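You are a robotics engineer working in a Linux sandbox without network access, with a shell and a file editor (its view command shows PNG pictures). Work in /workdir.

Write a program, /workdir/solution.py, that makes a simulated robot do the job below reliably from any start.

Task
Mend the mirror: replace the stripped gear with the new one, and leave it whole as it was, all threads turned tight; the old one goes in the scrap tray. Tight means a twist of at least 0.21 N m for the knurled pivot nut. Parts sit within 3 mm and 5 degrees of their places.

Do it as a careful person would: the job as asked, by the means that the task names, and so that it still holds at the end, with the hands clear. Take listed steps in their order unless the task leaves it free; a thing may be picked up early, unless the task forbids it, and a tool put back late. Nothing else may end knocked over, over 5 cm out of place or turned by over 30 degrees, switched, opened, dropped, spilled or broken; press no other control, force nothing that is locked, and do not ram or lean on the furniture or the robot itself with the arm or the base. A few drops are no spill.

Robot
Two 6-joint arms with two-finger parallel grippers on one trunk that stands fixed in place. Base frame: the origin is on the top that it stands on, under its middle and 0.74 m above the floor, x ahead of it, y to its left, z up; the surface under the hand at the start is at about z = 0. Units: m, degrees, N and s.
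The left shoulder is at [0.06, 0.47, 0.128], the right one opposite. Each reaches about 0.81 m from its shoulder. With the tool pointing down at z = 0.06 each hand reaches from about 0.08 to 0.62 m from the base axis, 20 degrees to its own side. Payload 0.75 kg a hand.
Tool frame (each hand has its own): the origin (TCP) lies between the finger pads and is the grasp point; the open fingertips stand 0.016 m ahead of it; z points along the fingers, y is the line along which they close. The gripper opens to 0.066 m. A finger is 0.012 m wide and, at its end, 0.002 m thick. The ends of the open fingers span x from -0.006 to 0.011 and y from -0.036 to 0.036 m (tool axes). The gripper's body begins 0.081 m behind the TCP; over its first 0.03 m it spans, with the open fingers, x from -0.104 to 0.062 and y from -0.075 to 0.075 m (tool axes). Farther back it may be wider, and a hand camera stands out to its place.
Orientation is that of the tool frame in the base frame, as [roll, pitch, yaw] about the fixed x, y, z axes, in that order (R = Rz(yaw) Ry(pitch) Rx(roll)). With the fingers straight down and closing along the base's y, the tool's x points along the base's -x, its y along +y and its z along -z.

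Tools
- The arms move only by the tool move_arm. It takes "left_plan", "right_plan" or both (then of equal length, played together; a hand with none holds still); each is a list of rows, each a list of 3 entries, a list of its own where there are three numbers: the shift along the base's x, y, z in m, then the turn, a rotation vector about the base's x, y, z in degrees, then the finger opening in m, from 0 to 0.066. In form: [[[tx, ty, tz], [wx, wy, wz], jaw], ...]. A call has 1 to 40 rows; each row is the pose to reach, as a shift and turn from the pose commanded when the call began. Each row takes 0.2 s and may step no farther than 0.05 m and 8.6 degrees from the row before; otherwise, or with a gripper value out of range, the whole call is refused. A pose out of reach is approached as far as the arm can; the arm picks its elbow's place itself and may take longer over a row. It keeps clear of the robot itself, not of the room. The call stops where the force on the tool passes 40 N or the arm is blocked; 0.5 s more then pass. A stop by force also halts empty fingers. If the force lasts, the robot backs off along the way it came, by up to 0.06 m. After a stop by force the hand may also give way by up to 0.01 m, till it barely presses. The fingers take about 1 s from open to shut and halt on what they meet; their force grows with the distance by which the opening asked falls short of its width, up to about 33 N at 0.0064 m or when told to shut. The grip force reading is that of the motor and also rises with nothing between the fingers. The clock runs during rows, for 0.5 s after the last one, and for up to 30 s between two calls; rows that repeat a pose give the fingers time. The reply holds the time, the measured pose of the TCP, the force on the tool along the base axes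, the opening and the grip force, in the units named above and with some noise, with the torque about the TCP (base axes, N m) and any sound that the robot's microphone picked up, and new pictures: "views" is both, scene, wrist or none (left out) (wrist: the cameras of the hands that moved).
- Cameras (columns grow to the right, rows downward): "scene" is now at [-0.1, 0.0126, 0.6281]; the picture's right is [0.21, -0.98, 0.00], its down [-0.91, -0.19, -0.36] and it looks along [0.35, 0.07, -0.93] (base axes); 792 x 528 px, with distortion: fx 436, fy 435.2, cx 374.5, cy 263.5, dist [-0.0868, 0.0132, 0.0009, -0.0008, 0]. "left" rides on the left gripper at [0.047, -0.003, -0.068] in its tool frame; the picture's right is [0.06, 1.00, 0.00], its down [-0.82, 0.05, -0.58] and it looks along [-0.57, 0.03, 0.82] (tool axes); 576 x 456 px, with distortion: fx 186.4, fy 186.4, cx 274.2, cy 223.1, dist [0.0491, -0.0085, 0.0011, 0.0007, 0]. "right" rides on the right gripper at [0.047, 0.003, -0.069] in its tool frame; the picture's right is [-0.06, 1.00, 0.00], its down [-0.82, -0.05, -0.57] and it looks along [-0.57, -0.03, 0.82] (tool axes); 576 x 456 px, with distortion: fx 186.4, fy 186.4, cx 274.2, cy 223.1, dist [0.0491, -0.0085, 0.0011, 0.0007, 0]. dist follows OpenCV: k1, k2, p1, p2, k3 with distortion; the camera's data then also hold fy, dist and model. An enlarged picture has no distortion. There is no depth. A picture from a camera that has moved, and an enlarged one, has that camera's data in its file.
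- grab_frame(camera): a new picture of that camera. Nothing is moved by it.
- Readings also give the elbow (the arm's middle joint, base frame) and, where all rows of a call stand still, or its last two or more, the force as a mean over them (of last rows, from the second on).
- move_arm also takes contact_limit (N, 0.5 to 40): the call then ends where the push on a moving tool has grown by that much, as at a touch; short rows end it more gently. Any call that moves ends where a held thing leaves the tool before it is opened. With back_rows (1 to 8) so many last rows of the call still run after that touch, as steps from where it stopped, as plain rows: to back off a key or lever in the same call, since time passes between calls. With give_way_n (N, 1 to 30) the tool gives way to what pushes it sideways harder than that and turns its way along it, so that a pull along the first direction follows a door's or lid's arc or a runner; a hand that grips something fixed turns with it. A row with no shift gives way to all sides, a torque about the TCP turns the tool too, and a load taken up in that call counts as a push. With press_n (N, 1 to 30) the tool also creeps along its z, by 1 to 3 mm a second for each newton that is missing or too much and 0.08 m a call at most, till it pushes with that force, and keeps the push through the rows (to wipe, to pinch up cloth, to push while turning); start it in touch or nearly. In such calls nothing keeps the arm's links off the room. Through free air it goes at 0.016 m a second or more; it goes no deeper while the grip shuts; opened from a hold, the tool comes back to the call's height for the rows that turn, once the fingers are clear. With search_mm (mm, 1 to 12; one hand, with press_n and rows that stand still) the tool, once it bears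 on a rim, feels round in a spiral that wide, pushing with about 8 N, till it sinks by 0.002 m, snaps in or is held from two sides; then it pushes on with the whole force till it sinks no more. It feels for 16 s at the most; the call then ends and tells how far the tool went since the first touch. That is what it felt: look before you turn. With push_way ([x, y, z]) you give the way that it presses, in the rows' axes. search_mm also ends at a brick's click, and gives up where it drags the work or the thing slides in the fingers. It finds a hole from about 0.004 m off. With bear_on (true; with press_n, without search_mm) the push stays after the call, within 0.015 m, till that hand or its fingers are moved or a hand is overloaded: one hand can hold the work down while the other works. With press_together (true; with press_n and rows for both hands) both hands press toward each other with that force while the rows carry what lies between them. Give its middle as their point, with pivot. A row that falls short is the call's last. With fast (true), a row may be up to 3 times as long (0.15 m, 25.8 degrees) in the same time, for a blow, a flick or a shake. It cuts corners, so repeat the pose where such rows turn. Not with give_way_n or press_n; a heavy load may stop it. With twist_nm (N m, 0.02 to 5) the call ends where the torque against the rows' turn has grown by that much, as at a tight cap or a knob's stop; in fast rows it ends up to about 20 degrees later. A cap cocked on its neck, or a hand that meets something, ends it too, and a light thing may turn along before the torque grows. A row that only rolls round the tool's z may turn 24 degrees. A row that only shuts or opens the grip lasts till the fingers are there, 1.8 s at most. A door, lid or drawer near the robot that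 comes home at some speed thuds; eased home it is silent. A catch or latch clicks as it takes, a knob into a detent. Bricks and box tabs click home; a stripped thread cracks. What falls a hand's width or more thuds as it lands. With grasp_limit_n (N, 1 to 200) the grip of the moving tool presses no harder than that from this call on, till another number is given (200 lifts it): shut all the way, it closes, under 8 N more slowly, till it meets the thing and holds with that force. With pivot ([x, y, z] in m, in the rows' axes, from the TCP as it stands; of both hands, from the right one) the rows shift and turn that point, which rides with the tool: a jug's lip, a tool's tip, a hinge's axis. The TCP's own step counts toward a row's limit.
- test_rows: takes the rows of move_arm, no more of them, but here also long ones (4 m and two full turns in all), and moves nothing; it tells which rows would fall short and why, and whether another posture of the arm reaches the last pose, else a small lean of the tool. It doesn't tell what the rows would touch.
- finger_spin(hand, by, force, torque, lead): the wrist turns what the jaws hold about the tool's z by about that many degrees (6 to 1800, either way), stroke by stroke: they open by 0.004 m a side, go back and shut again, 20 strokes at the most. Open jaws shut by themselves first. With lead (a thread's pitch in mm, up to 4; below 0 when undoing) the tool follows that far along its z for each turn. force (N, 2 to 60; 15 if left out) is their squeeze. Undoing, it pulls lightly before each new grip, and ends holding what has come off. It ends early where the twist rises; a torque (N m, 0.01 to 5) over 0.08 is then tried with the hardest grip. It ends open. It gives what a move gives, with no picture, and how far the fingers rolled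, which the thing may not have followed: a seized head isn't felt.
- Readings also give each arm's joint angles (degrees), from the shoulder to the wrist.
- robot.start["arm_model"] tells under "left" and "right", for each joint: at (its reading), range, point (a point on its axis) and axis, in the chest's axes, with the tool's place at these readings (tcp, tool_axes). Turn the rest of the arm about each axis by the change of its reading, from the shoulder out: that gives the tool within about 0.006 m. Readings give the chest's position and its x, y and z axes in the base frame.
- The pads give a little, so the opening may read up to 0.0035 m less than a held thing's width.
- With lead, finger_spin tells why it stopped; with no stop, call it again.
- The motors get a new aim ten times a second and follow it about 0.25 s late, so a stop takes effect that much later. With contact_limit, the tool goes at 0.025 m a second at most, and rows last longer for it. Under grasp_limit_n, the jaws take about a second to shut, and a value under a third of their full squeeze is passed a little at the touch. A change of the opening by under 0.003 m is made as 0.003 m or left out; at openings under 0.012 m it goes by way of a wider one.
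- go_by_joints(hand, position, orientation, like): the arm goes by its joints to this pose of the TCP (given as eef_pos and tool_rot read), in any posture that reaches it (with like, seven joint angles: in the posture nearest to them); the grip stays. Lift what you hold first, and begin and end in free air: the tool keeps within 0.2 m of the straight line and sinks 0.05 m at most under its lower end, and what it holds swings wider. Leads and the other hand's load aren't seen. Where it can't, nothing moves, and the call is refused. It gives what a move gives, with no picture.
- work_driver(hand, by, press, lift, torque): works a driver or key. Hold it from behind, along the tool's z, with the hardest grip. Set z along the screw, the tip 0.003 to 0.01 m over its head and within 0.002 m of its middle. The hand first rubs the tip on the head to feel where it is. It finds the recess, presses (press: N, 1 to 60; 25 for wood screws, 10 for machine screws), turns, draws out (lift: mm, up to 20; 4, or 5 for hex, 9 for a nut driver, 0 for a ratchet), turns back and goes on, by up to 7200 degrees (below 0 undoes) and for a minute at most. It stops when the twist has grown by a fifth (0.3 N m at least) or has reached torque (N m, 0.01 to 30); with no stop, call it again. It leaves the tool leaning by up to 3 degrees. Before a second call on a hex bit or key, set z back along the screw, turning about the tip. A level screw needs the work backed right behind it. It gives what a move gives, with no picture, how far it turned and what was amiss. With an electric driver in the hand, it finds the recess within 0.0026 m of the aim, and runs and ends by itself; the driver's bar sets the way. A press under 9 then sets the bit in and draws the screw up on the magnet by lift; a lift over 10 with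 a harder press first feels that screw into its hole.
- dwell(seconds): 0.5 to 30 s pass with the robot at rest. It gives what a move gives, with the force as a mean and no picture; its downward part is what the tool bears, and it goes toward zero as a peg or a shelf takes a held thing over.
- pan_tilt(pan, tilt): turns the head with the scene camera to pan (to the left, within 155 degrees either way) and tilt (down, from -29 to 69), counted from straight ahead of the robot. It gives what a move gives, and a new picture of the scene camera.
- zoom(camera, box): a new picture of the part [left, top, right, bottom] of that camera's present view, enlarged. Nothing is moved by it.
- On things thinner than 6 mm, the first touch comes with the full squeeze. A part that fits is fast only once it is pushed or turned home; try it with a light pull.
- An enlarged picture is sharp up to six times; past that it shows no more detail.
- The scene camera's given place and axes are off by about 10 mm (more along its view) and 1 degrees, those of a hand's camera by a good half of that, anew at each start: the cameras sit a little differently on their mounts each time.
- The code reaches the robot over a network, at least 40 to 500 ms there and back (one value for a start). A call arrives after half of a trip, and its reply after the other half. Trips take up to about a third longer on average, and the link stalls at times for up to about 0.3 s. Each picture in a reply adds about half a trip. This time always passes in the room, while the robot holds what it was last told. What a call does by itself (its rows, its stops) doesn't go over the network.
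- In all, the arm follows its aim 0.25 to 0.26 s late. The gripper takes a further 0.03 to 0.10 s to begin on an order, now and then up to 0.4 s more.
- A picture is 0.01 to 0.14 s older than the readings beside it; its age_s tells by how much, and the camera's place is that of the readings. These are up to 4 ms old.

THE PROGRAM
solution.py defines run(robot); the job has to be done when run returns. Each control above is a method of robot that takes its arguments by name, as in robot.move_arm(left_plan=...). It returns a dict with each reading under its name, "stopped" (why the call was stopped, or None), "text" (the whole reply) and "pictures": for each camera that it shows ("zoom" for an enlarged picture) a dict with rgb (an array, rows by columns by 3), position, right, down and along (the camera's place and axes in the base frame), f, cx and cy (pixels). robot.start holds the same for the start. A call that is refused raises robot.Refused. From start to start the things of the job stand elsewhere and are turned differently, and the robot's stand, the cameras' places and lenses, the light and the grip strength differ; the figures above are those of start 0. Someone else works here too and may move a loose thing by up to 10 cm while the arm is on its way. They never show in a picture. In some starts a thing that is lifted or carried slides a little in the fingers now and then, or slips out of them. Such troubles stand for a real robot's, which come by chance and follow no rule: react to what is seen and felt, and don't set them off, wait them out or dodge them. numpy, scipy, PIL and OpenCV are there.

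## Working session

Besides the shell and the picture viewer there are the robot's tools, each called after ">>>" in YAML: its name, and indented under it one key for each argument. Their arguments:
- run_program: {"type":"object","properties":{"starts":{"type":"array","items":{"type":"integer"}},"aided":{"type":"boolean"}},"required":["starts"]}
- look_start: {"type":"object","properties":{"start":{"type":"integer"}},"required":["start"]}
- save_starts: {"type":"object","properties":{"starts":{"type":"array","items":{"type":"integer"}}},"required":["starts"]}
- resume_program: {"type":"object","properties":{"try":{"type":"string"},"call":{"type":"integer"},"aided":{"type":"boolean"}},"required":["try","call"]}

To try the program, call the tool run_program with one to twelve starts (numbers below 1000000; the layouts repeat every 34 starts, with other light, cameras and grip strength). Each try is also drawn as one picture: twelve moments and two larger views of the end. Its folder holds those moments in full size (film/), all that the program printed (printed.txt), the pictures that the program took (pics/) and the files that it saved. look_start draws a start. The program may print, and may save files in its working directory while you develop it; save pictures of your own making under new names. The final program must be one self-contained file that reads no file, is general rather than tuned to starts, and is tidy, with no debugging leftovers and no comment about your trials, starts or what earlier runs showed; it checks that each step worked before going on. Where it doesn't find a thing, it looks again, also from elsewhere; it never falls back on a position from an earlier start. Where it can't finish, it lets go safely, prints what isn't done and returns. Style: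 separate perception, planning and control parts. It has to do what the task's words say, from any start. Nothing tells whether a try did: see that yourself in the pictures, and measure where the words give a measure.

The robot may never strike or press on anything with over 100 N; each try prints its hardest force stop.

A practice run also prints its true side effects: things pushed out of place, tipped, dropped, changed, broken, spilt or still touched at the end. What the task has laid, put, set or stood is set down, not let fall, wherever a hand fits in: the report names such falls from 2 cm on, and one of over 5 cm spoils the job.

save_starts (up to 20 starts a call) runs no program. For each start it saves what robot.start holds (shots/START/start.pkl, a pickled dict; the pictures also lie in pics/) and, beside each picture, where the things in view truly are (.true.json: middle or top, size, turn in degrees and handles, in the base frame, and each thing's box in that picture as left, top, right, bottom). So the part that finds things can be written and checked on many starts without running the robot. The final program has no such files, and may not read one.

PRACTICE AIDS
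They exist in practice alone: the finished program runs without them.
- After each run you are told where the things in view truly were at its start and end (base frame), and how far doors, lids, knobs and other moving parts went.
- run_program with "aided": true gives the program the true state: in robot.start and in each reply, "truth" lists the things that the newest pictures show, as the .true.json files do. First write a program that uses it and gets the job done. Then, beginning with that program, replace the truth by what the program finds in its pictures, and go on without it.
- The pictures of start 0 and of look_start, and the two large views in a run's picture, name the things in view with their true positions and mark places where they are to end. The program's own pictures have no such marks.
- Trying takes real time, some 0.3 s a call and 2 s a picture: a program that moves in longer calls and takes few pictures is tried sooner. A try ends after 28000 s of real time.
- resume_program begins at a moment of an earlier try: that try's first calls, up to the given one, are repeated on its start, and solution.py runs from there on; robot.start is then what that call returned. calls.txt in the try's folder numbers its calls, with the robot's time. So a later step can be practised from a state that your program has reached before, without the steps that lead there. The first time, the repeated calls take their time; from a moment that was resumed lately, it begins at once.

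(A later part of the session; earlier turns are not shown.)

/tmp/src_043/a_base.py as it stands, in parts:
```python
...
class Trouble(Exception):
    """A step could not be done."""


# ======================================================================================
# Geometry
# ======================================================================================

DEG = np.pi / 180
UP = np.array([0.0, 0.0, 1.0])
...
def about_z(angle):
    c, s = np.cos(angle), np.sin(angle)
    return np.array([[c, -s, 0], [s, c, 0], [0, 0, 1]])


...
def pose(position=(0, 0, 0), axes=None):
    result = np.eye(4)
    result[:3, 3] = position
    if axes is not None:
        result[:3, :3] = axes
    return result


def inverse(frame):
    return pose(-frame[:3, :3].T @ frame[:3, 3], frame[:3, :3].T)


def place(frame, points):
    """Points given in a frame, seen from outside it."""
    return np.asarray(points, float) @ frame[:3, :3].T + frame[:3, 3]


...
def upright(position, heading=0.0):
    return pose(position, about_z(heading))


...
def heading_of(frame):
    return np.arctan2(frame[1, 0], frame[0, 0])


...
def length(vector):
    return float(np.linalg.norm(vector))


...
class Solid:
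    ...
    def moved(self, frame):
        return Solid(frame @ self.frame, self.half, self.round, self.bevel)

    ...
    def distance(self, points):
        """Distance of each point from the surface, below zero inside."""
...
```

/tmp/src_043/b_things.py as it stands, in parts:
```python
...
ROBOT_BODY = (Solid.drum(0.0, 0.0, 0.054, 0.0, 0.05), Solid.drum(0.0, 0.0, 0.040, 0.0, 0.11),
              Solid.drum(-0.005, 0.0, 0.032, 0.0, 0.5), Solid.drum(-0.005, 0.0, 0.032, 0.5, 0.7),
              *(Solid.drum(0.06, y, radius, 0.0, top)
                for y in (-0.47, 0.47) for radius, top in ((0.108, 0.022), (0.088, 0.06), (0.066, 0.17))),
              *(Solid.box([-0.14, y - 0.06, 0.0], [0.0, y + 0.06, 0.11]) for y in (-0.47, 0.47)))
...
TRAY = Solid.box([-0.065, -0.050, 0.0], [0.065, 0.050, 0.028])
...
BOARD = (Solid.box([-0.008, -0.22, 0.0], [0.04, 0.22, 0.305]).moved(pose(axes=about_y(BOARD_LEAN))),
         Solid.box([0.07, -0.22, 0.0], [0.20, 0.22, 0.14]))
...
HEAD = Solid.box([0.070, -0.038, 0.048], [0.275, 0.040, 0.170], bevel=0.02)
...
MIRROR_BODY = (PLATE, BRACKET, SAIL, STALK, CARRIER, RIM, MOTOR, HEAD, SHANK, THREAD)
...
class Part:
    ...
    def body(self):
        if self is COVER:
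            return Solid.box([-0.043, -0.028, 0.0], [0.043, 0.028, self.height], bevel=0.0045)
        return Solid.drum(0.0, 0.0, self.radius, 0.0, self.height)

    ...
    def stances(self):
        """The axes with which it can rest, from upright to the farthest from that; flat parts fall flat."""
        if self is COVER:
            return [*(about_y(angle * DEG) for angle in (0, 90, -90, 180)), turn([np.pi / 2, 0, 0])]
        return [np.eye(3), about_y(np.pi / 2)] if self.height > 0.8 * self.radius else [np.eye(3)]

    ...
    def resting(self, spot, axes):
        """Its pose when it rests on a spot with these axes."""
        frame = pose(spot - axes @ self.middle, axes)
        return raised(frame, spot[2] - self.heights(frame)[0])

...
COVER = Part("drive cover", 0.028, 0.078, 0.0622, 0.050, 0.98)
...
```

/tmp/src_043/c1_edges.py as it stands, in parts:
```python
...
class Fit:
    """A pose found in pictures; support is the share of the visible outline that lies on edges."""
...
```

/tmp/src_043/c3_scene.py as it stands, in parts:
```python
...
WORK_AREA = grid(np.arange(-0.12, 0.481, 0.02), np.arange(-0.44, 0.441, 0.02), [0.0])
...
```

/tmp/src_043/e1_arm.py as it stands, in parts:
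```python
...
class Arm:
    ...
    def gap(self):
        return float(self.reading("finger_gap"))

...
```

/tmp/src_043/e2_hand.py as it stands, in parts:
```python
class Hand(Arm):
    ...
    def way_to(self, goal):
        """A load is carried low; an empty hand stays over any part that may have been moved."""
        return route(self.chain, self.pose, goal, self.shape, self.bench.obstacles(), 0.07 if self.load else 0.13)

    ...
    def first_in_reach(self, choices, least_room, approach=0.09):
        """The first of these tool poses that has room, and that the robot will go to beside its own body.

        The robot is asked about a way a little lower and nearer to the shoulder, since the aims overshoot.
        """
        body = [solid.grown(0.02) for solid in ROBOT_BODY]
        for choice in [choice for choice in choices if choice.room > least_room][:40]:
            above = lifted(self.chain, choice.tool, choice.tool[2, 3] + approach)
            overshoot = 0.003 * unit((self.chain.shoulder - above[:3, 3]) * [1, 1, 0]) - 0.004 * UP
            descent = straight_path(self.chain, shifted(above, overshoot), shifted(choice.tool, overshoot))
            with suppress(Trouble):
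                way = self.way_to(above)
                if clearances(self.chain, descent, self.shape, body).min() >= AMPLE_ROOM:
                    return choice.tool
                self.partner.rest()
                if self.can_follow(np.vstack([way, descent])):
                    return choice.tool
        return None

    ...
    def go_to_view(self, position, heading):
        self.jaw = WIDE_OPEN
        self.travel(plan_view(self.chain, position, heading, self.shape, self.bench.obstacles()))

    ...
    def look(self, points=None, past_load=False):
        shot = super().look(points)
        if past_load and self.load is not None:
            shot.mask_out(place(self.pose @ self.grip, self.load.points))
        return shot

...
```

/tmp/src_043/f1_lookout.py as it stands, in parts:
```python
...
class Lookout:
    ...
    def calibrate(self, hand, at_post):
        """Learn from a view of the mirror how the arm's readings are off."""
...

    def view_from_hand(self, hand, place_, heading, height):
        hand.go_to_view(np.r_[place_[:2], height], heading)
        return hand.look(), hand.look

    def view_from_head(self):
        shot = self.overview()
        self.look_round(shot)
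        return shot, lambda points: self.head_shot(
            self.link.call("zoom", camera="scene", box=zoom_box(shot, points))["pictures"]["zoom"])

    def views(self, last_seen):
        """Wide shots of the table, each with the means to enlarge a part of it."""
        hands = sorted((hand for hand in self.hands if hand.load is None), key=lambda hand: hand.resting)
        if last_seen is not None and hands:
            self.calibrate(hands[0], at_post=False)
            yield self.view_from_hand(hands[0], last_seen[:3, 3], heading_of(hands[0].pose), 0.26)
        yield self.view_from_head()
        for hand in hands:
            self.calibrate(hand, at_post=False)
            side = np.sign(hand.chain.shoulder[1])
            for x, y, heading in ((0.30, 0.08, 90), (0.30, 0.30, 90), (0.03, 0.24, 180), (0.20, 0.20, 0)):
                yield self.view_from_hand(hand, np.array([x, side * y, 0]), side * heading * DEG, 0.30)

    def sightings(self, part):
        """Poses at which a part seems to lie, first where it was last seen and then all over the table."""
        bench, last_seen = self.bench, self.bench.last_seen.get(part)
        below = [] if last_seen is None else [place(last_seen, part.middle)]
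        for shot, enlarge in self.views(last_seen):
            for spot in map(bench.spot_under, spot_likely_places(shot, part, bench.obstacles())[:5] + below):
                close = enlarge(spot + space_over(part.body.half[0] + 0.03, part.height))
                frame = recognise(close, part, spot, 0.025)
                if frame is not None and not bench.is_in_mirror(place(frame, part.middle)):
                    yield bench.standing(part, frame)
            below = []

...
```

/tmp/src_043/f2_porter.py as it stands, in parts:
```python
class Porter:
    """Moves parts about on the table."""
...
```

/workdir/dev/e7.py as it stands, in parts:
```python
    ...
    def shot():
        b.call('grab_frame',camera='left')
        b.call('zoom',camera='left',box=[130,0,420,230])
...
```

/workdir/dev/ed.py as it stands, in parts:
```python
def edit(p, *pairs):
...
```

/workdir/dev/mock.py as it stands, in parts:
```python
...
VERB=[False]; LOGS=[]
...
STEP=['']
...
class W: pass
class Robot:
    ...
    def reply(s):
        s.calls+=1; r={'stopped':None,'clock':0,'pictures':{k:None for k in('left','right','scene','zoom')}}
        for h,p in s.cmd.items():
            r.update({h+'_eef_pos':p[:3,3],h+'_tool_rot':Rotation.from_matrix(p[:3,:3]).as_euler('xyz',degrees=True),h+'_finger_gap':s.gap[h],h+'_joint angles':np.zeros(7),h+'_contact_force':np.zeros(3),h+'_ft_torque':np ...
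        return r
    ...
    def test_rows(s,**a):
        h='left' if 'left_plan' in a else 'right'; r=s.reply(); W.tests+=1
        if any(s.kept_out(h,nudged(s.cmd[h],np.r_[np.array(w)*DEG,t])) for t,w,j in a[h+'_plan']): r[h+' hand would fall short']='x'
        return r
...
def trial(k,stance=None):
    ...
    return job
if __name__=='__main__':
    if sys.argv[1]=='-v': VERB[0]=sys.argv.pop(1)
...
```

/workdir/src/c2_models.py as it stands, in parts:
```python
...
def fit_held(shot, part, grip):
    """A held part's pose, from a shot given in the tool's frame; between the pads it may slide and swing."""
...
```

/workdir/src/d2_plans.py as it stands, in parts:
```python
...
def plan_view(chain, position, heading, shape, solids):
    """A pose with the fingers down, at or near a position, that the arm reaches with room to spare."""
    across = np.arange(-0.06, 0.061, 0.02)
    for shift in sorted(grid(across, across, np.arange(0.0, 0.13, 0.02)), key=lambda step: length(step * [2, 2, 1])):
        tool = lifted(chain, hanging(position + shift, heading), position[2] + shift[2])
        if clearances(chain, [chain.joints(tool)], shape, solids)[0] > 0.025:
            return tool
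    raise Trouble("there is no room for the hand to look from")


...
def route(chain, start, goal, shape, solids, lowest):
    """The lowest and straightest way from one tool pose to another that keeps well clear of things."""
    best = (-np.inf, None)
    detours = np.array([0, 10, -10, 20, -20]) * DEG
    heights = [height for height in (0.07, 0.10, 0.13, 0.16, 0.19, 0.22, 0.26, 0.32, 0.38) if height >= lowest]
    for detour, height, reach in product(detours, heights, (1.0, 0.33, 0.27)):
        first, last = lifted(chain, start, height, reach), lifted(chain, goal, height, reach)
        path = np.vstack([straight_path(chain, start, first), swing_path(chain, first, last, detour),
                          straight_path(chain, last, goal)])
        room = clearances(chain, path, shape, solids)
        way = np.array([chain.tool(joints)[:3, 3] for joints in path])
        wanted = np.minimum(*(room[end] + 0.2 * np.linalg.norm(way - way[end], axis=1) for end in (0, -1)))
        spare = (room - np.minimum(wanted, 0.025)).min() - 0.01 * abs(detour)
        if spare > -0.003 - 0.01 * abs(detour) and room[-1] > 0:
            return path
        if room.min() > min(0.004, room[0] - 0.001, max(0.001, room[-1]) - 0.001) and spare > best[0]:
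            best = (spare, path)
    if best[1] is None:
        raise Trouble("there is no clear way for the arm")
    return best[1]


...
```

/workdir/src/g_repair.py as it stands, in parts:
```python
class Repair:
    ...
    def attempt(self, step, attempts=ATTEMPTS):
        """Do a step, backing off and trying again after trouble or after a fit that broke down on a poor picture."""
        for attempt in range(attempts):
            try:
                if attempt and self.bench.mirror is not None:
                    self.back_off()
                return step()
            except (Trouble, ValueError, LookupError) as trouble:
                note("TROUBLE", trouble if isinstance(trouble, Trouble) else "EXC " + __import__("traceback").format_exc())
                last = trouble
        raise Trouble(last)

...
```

```bash
cd /workdir && cat > dev/mock2.py <<'EOF'
"""mock with disturbances. usage: mock2.py MODE n0:n1  (layout n%34; MODE m = a part is moved, d = a part is dropped, n = only noise)"""
_src=open('/workdir/dev/mock.py').read(); exec(_src[:_src.index("if __name__")])
_layout=layout; _bare=spot_bare_table
def layout(n):
    m,tray,gear,board=_layout(n%34); r=W.r=np.random.default_rng(n*3+'ndm'.index(MODE)); e=pose(np.r_[r.normal(0,.005,2),0])@m@upright([0,0,0],r.normal(0,1)*DEG)@inverse(m)
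    W.edge=r.uniform(-.012,.008); W.holes=r.random(len(WORK_AREA))<.01; W.when=int(r.integers(0,6 if MODE=='m' else 11)); W.count=0; W.done=False; W.moved=set()
    return e@m,e@tray,e@gear,None if board is None else e@board@upright([r.normal(0,.005),r.normal(0,.005),0],r.normal(0,2)*DEG)
spot_table_edge=lambda *a:W.m@upright([0,-.222-W.edge,0],-np.pi/2)
def spot_bare_table(shot,solids): return np.where(W.holes,-1,_bare(shot,solids))
def free_place(p,origin,lo,hi,stance,margin,head):
    sol=[*ROBOT_BODY,*(x.moved(W.m) for x in MIRROR_BODY),TRAY.moved(W.tray),*([] if W.board is None else (x.moved(W.board) for x in BOARD)),*(q.body.moved(f) for q,f in W.parts.items() if q is not p)]
    x0,x1=(-.085,.7) if heading_of(W.m)<0 else(-.4,W.m[0,3]+.225)
    for _ in range(300):
        spot=origin*[1,1,0]+about_z(W.r.uniform(-np.pi,np.pi))@[W.r.uniform(lo,hi),0,0]; f=p.resting(spot,stance); pts=place(f,p.points)
        if x0+.01<pts[:,0].min() and pts[:,0].max()<x1-.01 and min(s.distance(pts).min() for s in sol)>margin and HEAD.moved(W.m).distance(spot+.1*UP)>head: return f
def find_part(shot,p,guess,within):
    if MODE=='m' and within>.02 and not W.done and p not in W.moved and STEP[0][:4]!='look' and W.parts[p][2,3]<.003 and FROM_AIM[0]:
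        W.moved.add(p); W.count+=1
        if W.count>W.when:
            f=free_place(p,W.parts[p][:3,3],.05,.1,about_z(W.r.uniform(-.5,.5))@W.parts[p][:3,:3],.012,.07); W.done=True
            if f is not None: W.parts[p]=f; W.info.append('MOVED %s to %s'%(p.name,f[:2,3].round(3)))
    near=length((place(W.parts[p],p.middle)-place(guess,p.middle))[:2])<within+.012
    return Fit(W.parts[p].copy() if near else guess,.9*near,200)
FROM_AIM=[False]; _aim=Porter.aim_at
def aim_at(s,*a):
    FROM_AIM[0]=True
    try: return _aim(s,*a)
    finally: FROM_AIM[0]=False
Porter.aim_at=aim_at
spot_likely_places=lambda shot,p,*a:[place(W.parts[p],p.middle)*[1,1,0]]
convincing=lambda shot,p,fit:fit.frame if fit.support>.5 else None
find_on_plate=find_loose_cover=lambda *a:None
_move=Robot.move_arm
def move_arm(s,**a):
    h='left' if 'left_plan' in a else 'right'; r=_move(s,**a)
    if MODE=='d' and h in s.held and not W.done and len(a[h+'_plan'])>12 and (STEP[0],h) not in W.moved:
        W.moved.add((STEP[0],h)); W.count+=1
        if W.count>W.when:
            p,g=s.held[h]; st=p.stances[0] if W.r.random()<.55 else p.stances[W.r.integers(len(p.stances))]; W.done=True
            f=free_place(p,W.parts[p][:3,3],.0,.17,about_z(W.r.uniform(-np.pi,np.pi))@st,.003,.04)
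            if f is not None: del s.held[h]; W.parts[p]=f; s.gap[h]=0.; W.info.append('DROPPED %s at %s z%s'%(p.name,place(f,p.middle)[:2].round(3),f[:3,2].round(1))); return s.reply()
    return r
Robot.move_arm=move_arm
if __name__=='__main__':
    if sys.argv[1]=='-v': VERB[0]=sys.argv.pop(1)
    MODE=sys.argv[1]
    for a in sys.argv[2:]:
        for n in(range(*map(int,a.split(':'))) if ':' in a else [int(a)]):
            try: trial(n)
            except Exception as e: print(n,'EXC',repr(e),__import__('traceback').format_exc()[-400:])
EOF
cat > /tmp/mk2.sh <<'EOF'
cd /workdir; (OMP_NUM_THREADS=1 python3 dev/mock2.py $1 > /tmp/p0.txt 2>&1 & OMP_NUM_THREADS=1 python3 dev/mock2.py $2 > /tmp/p1.txt 2>&1; wait)
cat /tmp/p0.txt /tmp/p1.txt > /tmp/p_$3.txt; echo "OK $(grep -c ' OK ' /tmp/p_$3.txt) of $(grep -cE '^[0-9]+ ' /tmp/p_$3.txt)"; grep -vE ' OK ' /tmp/p_$3.txt | sed -E 's/tray.*(MOVED|DROPPED)/\1/; s/stroke [0-9]+ //g; s/risk.*edge [-0-9]+//' | cut -c1-330
EOF
time sh /tmp/mk2.sh "m 0:3" "d 0:3" t; cut -c1-260 /tmp/p_t.txt
```

```text
OK 6 of 6
0 OK  [0.14 0.1 ] tray [0.26 0.09] gear [-0.14 -0.06] calls 173 tests 4 rows 991 room -0 put on the new gea stroke 220 MOVED pivot spring to [0.267 0.203] risk 6.0 edge 85 16s ['put on the pivot spring: the pivot spring is not where it was']
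1 OK  [0.13 0.09] tray [ 0.31 -0.01] gear [0.03 0.14] calls 174 tests 5 rows 1041 room -0 put on the new gea stroke 220 MOVED stripped gear to [0.281 0.032] risk 3.1 edge 85 15s ['lay the stripped gear in the scrap tray: the stripped gear is not where it was']
2 OK  [ 0.13 -0.01] tray [0.32 0.11] gear [-0.2  -0.08] calls 190 tests 7 rows 1194 room -0 put on the new gea stroke 220 MOVED pivot spring to [0.07 0.19] risk 3.6 edge 65 69s ['put on the pivot spring: the pivot spring is not where it was']
0 OK  [0.14 0.11] tray [0.26 0.09] gear [-0.14 -0.06] calls 165 tests 1 rows 1016 room -0 put on the new gea stroke 220 DROPPED pivot nut at [-0.044  0.222] z[0. 0. 1.] risk 6.9 edge 41 15s ['take off the pivot nut: the pivot nut slipped from the fingers']
1 OK  [0.13 0.1 ] tray [ 0.31 -0.01] gear [0.03 0.14] calls 167 tests 3 rows 1001 room -0 take off the strip stroke 220 DROPPED pivot spring at [0.269 0.161] z[0. 0. 1.] risk 3.2 edge 105 16s ['take off the pivot spring: the pivot spring slipped from the finge
2 OK  [0.14 0.  ] tray [0.32 0.11] gear [-0.2  -0.08] calls 199 tests 7 rows 1251 room -0 put on the new gea stroke 220 DROPPED thrust ring at [0.181 0.136] z[0. 0. 1.] risk 4.8 edge 85 51s ['put on the thrust ring: the thrust ring slipped from the fingers']
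real	1m41.026s
user	2m31.842s
sys	0m4.789s
```

```bash
cd /workdir; cp /tmp/mk2.sh dev/mk2.sh; sh /tmp/mk2.sh "m 3:139" "d 3:139" a
```

```text
Still running in the background as job /tmp/bash_jobs.1000/c26effe93474 (pid 17334).
```

```bash
cd /workdir && sleep 560; wc -l /tmp/p0.txt /tmp/p1.txt; cat /tmp/p0.txt /tmp/p1.txt | grep -vE ' OK ' | sed -E 's/tray.*(MOVED|DROPPED)/\1/; s/stroke [0-9]+ //g; s/risk.*edge [-0-9]+//' | cut -c1-330
```

```text
   60 /tmp/p0.txt
   57 /tmp/p1.txt
  117 total
23 BAD [0.15 0.1 ] DROPPED drive cover at [0.255 0.001] z[ 1.  -0.2  0. ]  25s ['take off the drive cover: the drive cover slipped from the fingers', 'put on the new gear: no hand can get at the drive cover']
32 BAD [0.13 0.2 ] DROPPED pivot nut at [0.267 0.133] z[-0.4  0.9  0. ]  19s ['put on the pivot nut: the pivot nut slipped from the fingers', 'put on the pivot nut: the pivot nut cannot be got into the left hand']
33 BAD [ 0.15 -0.  ] DROPPED pivot spring at [0.231 0.096] z[0. 0. 1.]  95s ['put on the pivot spring: the pivot spring slipped from the fingers', 'put on the pivot spring: there is no room on the table for the pivot spring']
34 BAD [0.14 0.09] DROPPED drive cover at [0.017 0.133] z[-1.  -0.2  0. ]  14s ['put on the drive cover: the drive cover slipped from the fingers', 'put on the drive cover: no hand can get at the drive cover']
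45 BAD [ 0.22 -0.16] DROPPED drive cover at [ 0.079 -0.151] z[-0.6  0.8  0. ]  12s ['take off the drive cover: the drive cover slipped from the fingers', 'put on the drive cover: no hand can get at the drive cover']
```

```bash
cd /workdir; pgrep -af mock2 | head -3; wc -l /tmp/p0.txt /tmp/p1.txt; cat /tmp/p0.txt /tmp/p1.txt | grep -vE ' OK ' | sed -E 's/tray.*(MOVED|DROPPED)/\1/; s/stroke [0-9]+ //g; s/risk.*edge [-0-9]+//' | cut -c1-300
```

```text
   90 /tmp/p0.txt
   88 /tmp/p1.txt
  178 total
23 BAD [0.15 0.1 ] DROPPED drive cover at [0.255 0.001] z[ 1.  -0.2  0. ]  25s ['take off the drive cover: the drive cover slipped from the fingers', 'put on the new gear: no hand can get at the drive cover']
32 BAD [0.13 0.2 ] DROPPED pivot nut at [0.267 0.133] z[-0.4  0.9  0. ]  19s ['put on the pivot nut: the pivot nut slipped from the fingers', 'put on the pivot nut: the pivot nut cannot be got into the left hand']
33 BAD [ 0.15 -0.  ] DROPPED pivot spring at [0.231 0.096] z[0. 0. 1.]  95s ['put on the pivot spring: the pivot spring slipped from the fingers', 'put on the pivot spring: there is no room on the table for the pivot spring']
34 BAD [0.14 0.09] DROPPED drive cover at [0.017 0.133] z[-1.  -0.2  0. ]  14s ['put on the drive cover: the drive cover slipped from the fingers', 'put on the drive cover: no hand can get at the drive cover']
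45 BAD [ 0.22 -0.16] DROPPED drive cover at [ 0.079 -0.151] z[-0.6  0.8  0. ]  12s ['take off the drive cover: the drive cover slipped from the fingers', 'put on the drive cover: no hand can get at the drive cover']
62 BAD [0.14 0.21] tray [ 0.42 -0.05] gear [-0.15 -0.04] calls 171 tests 11 rows 1840 room 0 take off the strip  32s ['put on the new gear: no hand can get at the new gear']
```

```bash
cd /workdir && for i in $(seq 55); do pgrep -f mock2 >/dev/null || break; sleep 10; done; wc -l /tmp/p0.txt /tmp/p1.txt; for f in /tmp/p0.txt /tmp/p1.txt; do echo $f; grep -vE ' OK ' $f | sed -E 's/tray.*(MOVED|DROPPED)/\1/; s/stroke [0-9]+ //g; s/risk.*edge [-0-9]+//' | cut -c1-300; done
```

```text
  136 /tmp/p0.txt
  136 /tmp/p1.txt
  272 total
/tmp/p0.txt
/tmp/p1.txt
23 BAD [0.15 0.1 ] DROPPED drive cover at [0.255 0.001] z[ 1.  -0.2  0. ]  25s ['take off the drive cover: the drive cover slipped from the fingers', 'put on the new gear: no hand can get at the drive cover']
32 BAD [0.13 0.2 ] DROPPED pivot nut at [0.267 0.133] z[-0.4  0.9  0. ]  19s ['put on the pivot nut: the pivot nut slipped from the fingers', 'put on the pivot nut: the pivot nut cannot be got into the left hand']
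33 BAD [ 0.15 -0.  ] DROPPED pivot spring at [0.231 0.096] z[0. 0. 1.]  95s ['put on the pivot spring: the pivot spring slipped from the fingers', 'put on the pivot spring: there is no room on the table for the pivot spring']
34 BAD [0.14 0.09] DROPPED drive cover at [0.017 0.133] z[-1.  -0.2  0. ]  14s ['put on the drive cover: the drive cover slipped from the fingers', 'put on the drive cover: no hand can get at the drive cover']
45 BAD [ 0.22 -0.16] DROPPED drive cover at [ 0.079 -0.151] z[-0.6  0.8  0. ]  12s ['take off the drive cover: the drive cover slipped from the fingers', 'put on the drive cover: no hand can get at the drive cover']
62 BAD [0.14 0.21] tray [ 0.42 -0.05] gear [-0.15 -0.04] calls 171 tests 11 rows 1840 room 0 take off the strip  32s ['put on the new gear: no hand can get at the new gear']
92 BAD [ 0.16 -0.12] DROPPED pivot spring at [-0.16  -0.293] z[ 1.  -0.2  0. ]  32s ['take off the pivot spring: the pivot spring slipped from the fingers', 'put on the pivot spring: the pivot spring cannot be got into the right hand']
96 BAD [0.15 0.22] tray [ 0.42 -0.05] gear [-0.15 -0.04] calls 104 tests 3 rows 688 room -0 take off the strip  19s ['put on the new gear: no hand can get at the new gear', 'put on the new gear: there is no room for the hand to look from']
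102 BAD [0.13 0.1 ] DROPPED pivot nut at [0.023 0.178] z[ 1.  -0.3  0. ]  25s ['take off the pivot nut: the pivot nut slipped from the fingers', 'put on the pivot nut: the pivot nut cannot be got into the left hand']
112 BAD [ 0.12 -0.05] DROPPED pivot nut at [-0.023 -0.305] z[-1.  -0.3  0. ]  62s ['take off the pivot nut: the pivot nut slipped from the fingers', 'put on the pivot nut: the pivot nut cannot be got into the right hand']
115 BAD [0.14 0.09] DROPPED drive cover at [ 0.272 -0.012] z[-0.8  0.7  0. ]  17s ['take off the drive cover: the drive cover slipped from the fingers', 'put on the drive cover: no hand can get at the drive cover']
131 BAD [0.14 0.21] DROPPED drive cover at [-0.022  0.2  ] z[ 0.1 -1.   0. ]  21s ['take off the drive cover: the drive cover slipped from the fingers', 'put on the new gear: no hand can get at the drive cover', 'put on the new gear: there is no room for the hand to look from']
```

```bash
cd /workdir; python - <<'EOF'
exec(open('dev/ed.py').read())
edit('src/a_base.py',('''    """A step could not be done."""
''','''    """A step could not be done."""


class NoRoom(Trouble):
    """No motion could be planned; nothing has moved."""
'''))
edit('src/d2_plans.py',('raise Trouble("there is no room for the hand to look from")','raise NoRoom("there is no room for the hand to look from")'),
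('raise Trouble("there is no clear way for the arm")','raise NoRoom("there is no clear way for the arm")'))
edit('src/e2_hand.py',('''            with suppress(Trouble):
                way = self.way_to(above)''','''            with suppress(Trouble):
                way = self.way_to(above)'''))
edit('src/f1_lookout.py',
(('    def view_from_hand(self, hand, place_, heading, height):','    def view_from_head(self):'),
'''    def view_from_hand(self, hand, position, heading):
        """The view from a position, unless the hand cannot get there."""
        self.calibrate(hand, at_post=False)
        with suppress(NoRoom):
            hand.go_to_view(position, heading)
            yield hand.look(), hand.look

'''),
(('''        if last_seen is not None and hands:
            self.calibrate(''','''    def sightings('''),
'''        if last_seen is not None and hands:
            yield from self.view_from_hand(hands[0], np.r_[last_seen[:2, 3], 0.26], heading_of(hands[0].pose))
        yield self.view_from_head()
        for hand in hands:
            side = np.sign(hand.chain.shoulder[1])
            for x, y, heading in ((0.30, 0.08, 90), (0.30, 0.30, 90), (0.03, 0.24, 180), (0.20, 0.20, 0)):
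                yield from self.view_from_hand(hand, np.array([x, side * y, 0.30]), side * heading * DEG)

'''))
edit('dev/mock2.py',("find_on_plate=find_loose_cover","""def fit_held(shot,p,g):
    f=inverse(shot.tool)@W.parts[p]
    return Fit(f if p is COVER or f[:3,2]@g[:3,2]>0 else f@p.flip,.9,200)
_settle=W.settle
W.settle=lambda p,f:_settle(p,f if p is COVER or f[2,2]>-.5 else f@p.flip)
find_on_plate=find_loose_cover"""))
EOF
sed -n '/def view_from_hand/,/def sightings/p' src/f1_lookout.py; sh /tmp/mk2.sh "d 32 92 102" "d 112 33 96" b
```

```text
    def view_from_hand(self, hand, position, heading):
        """The view from a position, unless the hand cannot get there."""
        self.calibrate(hand, at_post=False)
        with suppress(NoRoom):
            hand.go_to_view(position, heading)
            yield hand.look(), hand.look

    def view_from_head(self):
        shot = self.overview()
        self.look_round(shot)
        return shot, lambda points: self.head_shot(
            self.link.call("zoom", camera="scene", box=zoom_box(shot, points))["pictures"]["zoom"])

    def views(self, last_seen):
        """Wide shots of the table, each with the means to enlarge a part of it."""
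        hands = sorted((hand for hand in self.hands if hand.load is None), key=lambda hand: hand.resting)
        if last_seen is not None and hands:
            yield from self.view_from_hand(hands[0], np.r_[last_seen[:2, 3], 0.26], heading_of(hands[0].pose))
        yield self.view_from_head()
        for hand in hands:
            side = np.sign(hand.chain.shoulder[1])
            for x, y, heading in ((0.30, 0.08, 90), (0.30, 0.30, 90), (0.03, 0.24, 180), (0.20, 0.20, 0)):
                yield from self.view_from_hand(hand, np.array([x, side * y, 0.30]), side * heading * DEG)

    def sightings(self, part):
OK 4 of 6
33 BAD [ 0.15 -0.  ] DROPPED pivot spring at [0.231 0.096] z[0. 0. 1.]  83s ['put on the pivot spring: the pivot spring slipped from the fingers', 'put on the pivot spring: there is no room on the table for the pivot spring']
96 BAD [0.15 0.22] tray [ 0.42 -0.05] gear [-0.15 -0.04] calls 164 tests 3 rows 1663 room -0 take off the strip  29s ['put on the new gear: no hand can get at the new gear']
```

```bash
cd /workdir && ls && wc -l src/*.py && cat build.sh
```

```text
build.sh
dev
pics
runs
shots
solution.py
src
start0
   324 src/a_base.py
   158 src/b_things.py
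   241 src/c1_edges.py
   264 src/c2_models.py
   161 src/c3_scene.py
    62 src/d1_paths.py
   355 src/d2_plans.py
   202 src/e1_arm.py
   199 src/e2_hand.py
   177 src/f1_lookout.py
   169 src/f2_porter.py
   204 src/f3_fitter.py
   139 src/g_repair.py
  2655 total
#!/bin/sh
# usage: build.sh [extra dev files...]  -> solution.py ; without arguments the development notes are stripped
if [ $# -eq 0 ]; then cat src/*.py | grep -vE '^\s*(note|mark)\(' > solution.py; else cat src/*.py "$@" > solution.py; fi
```

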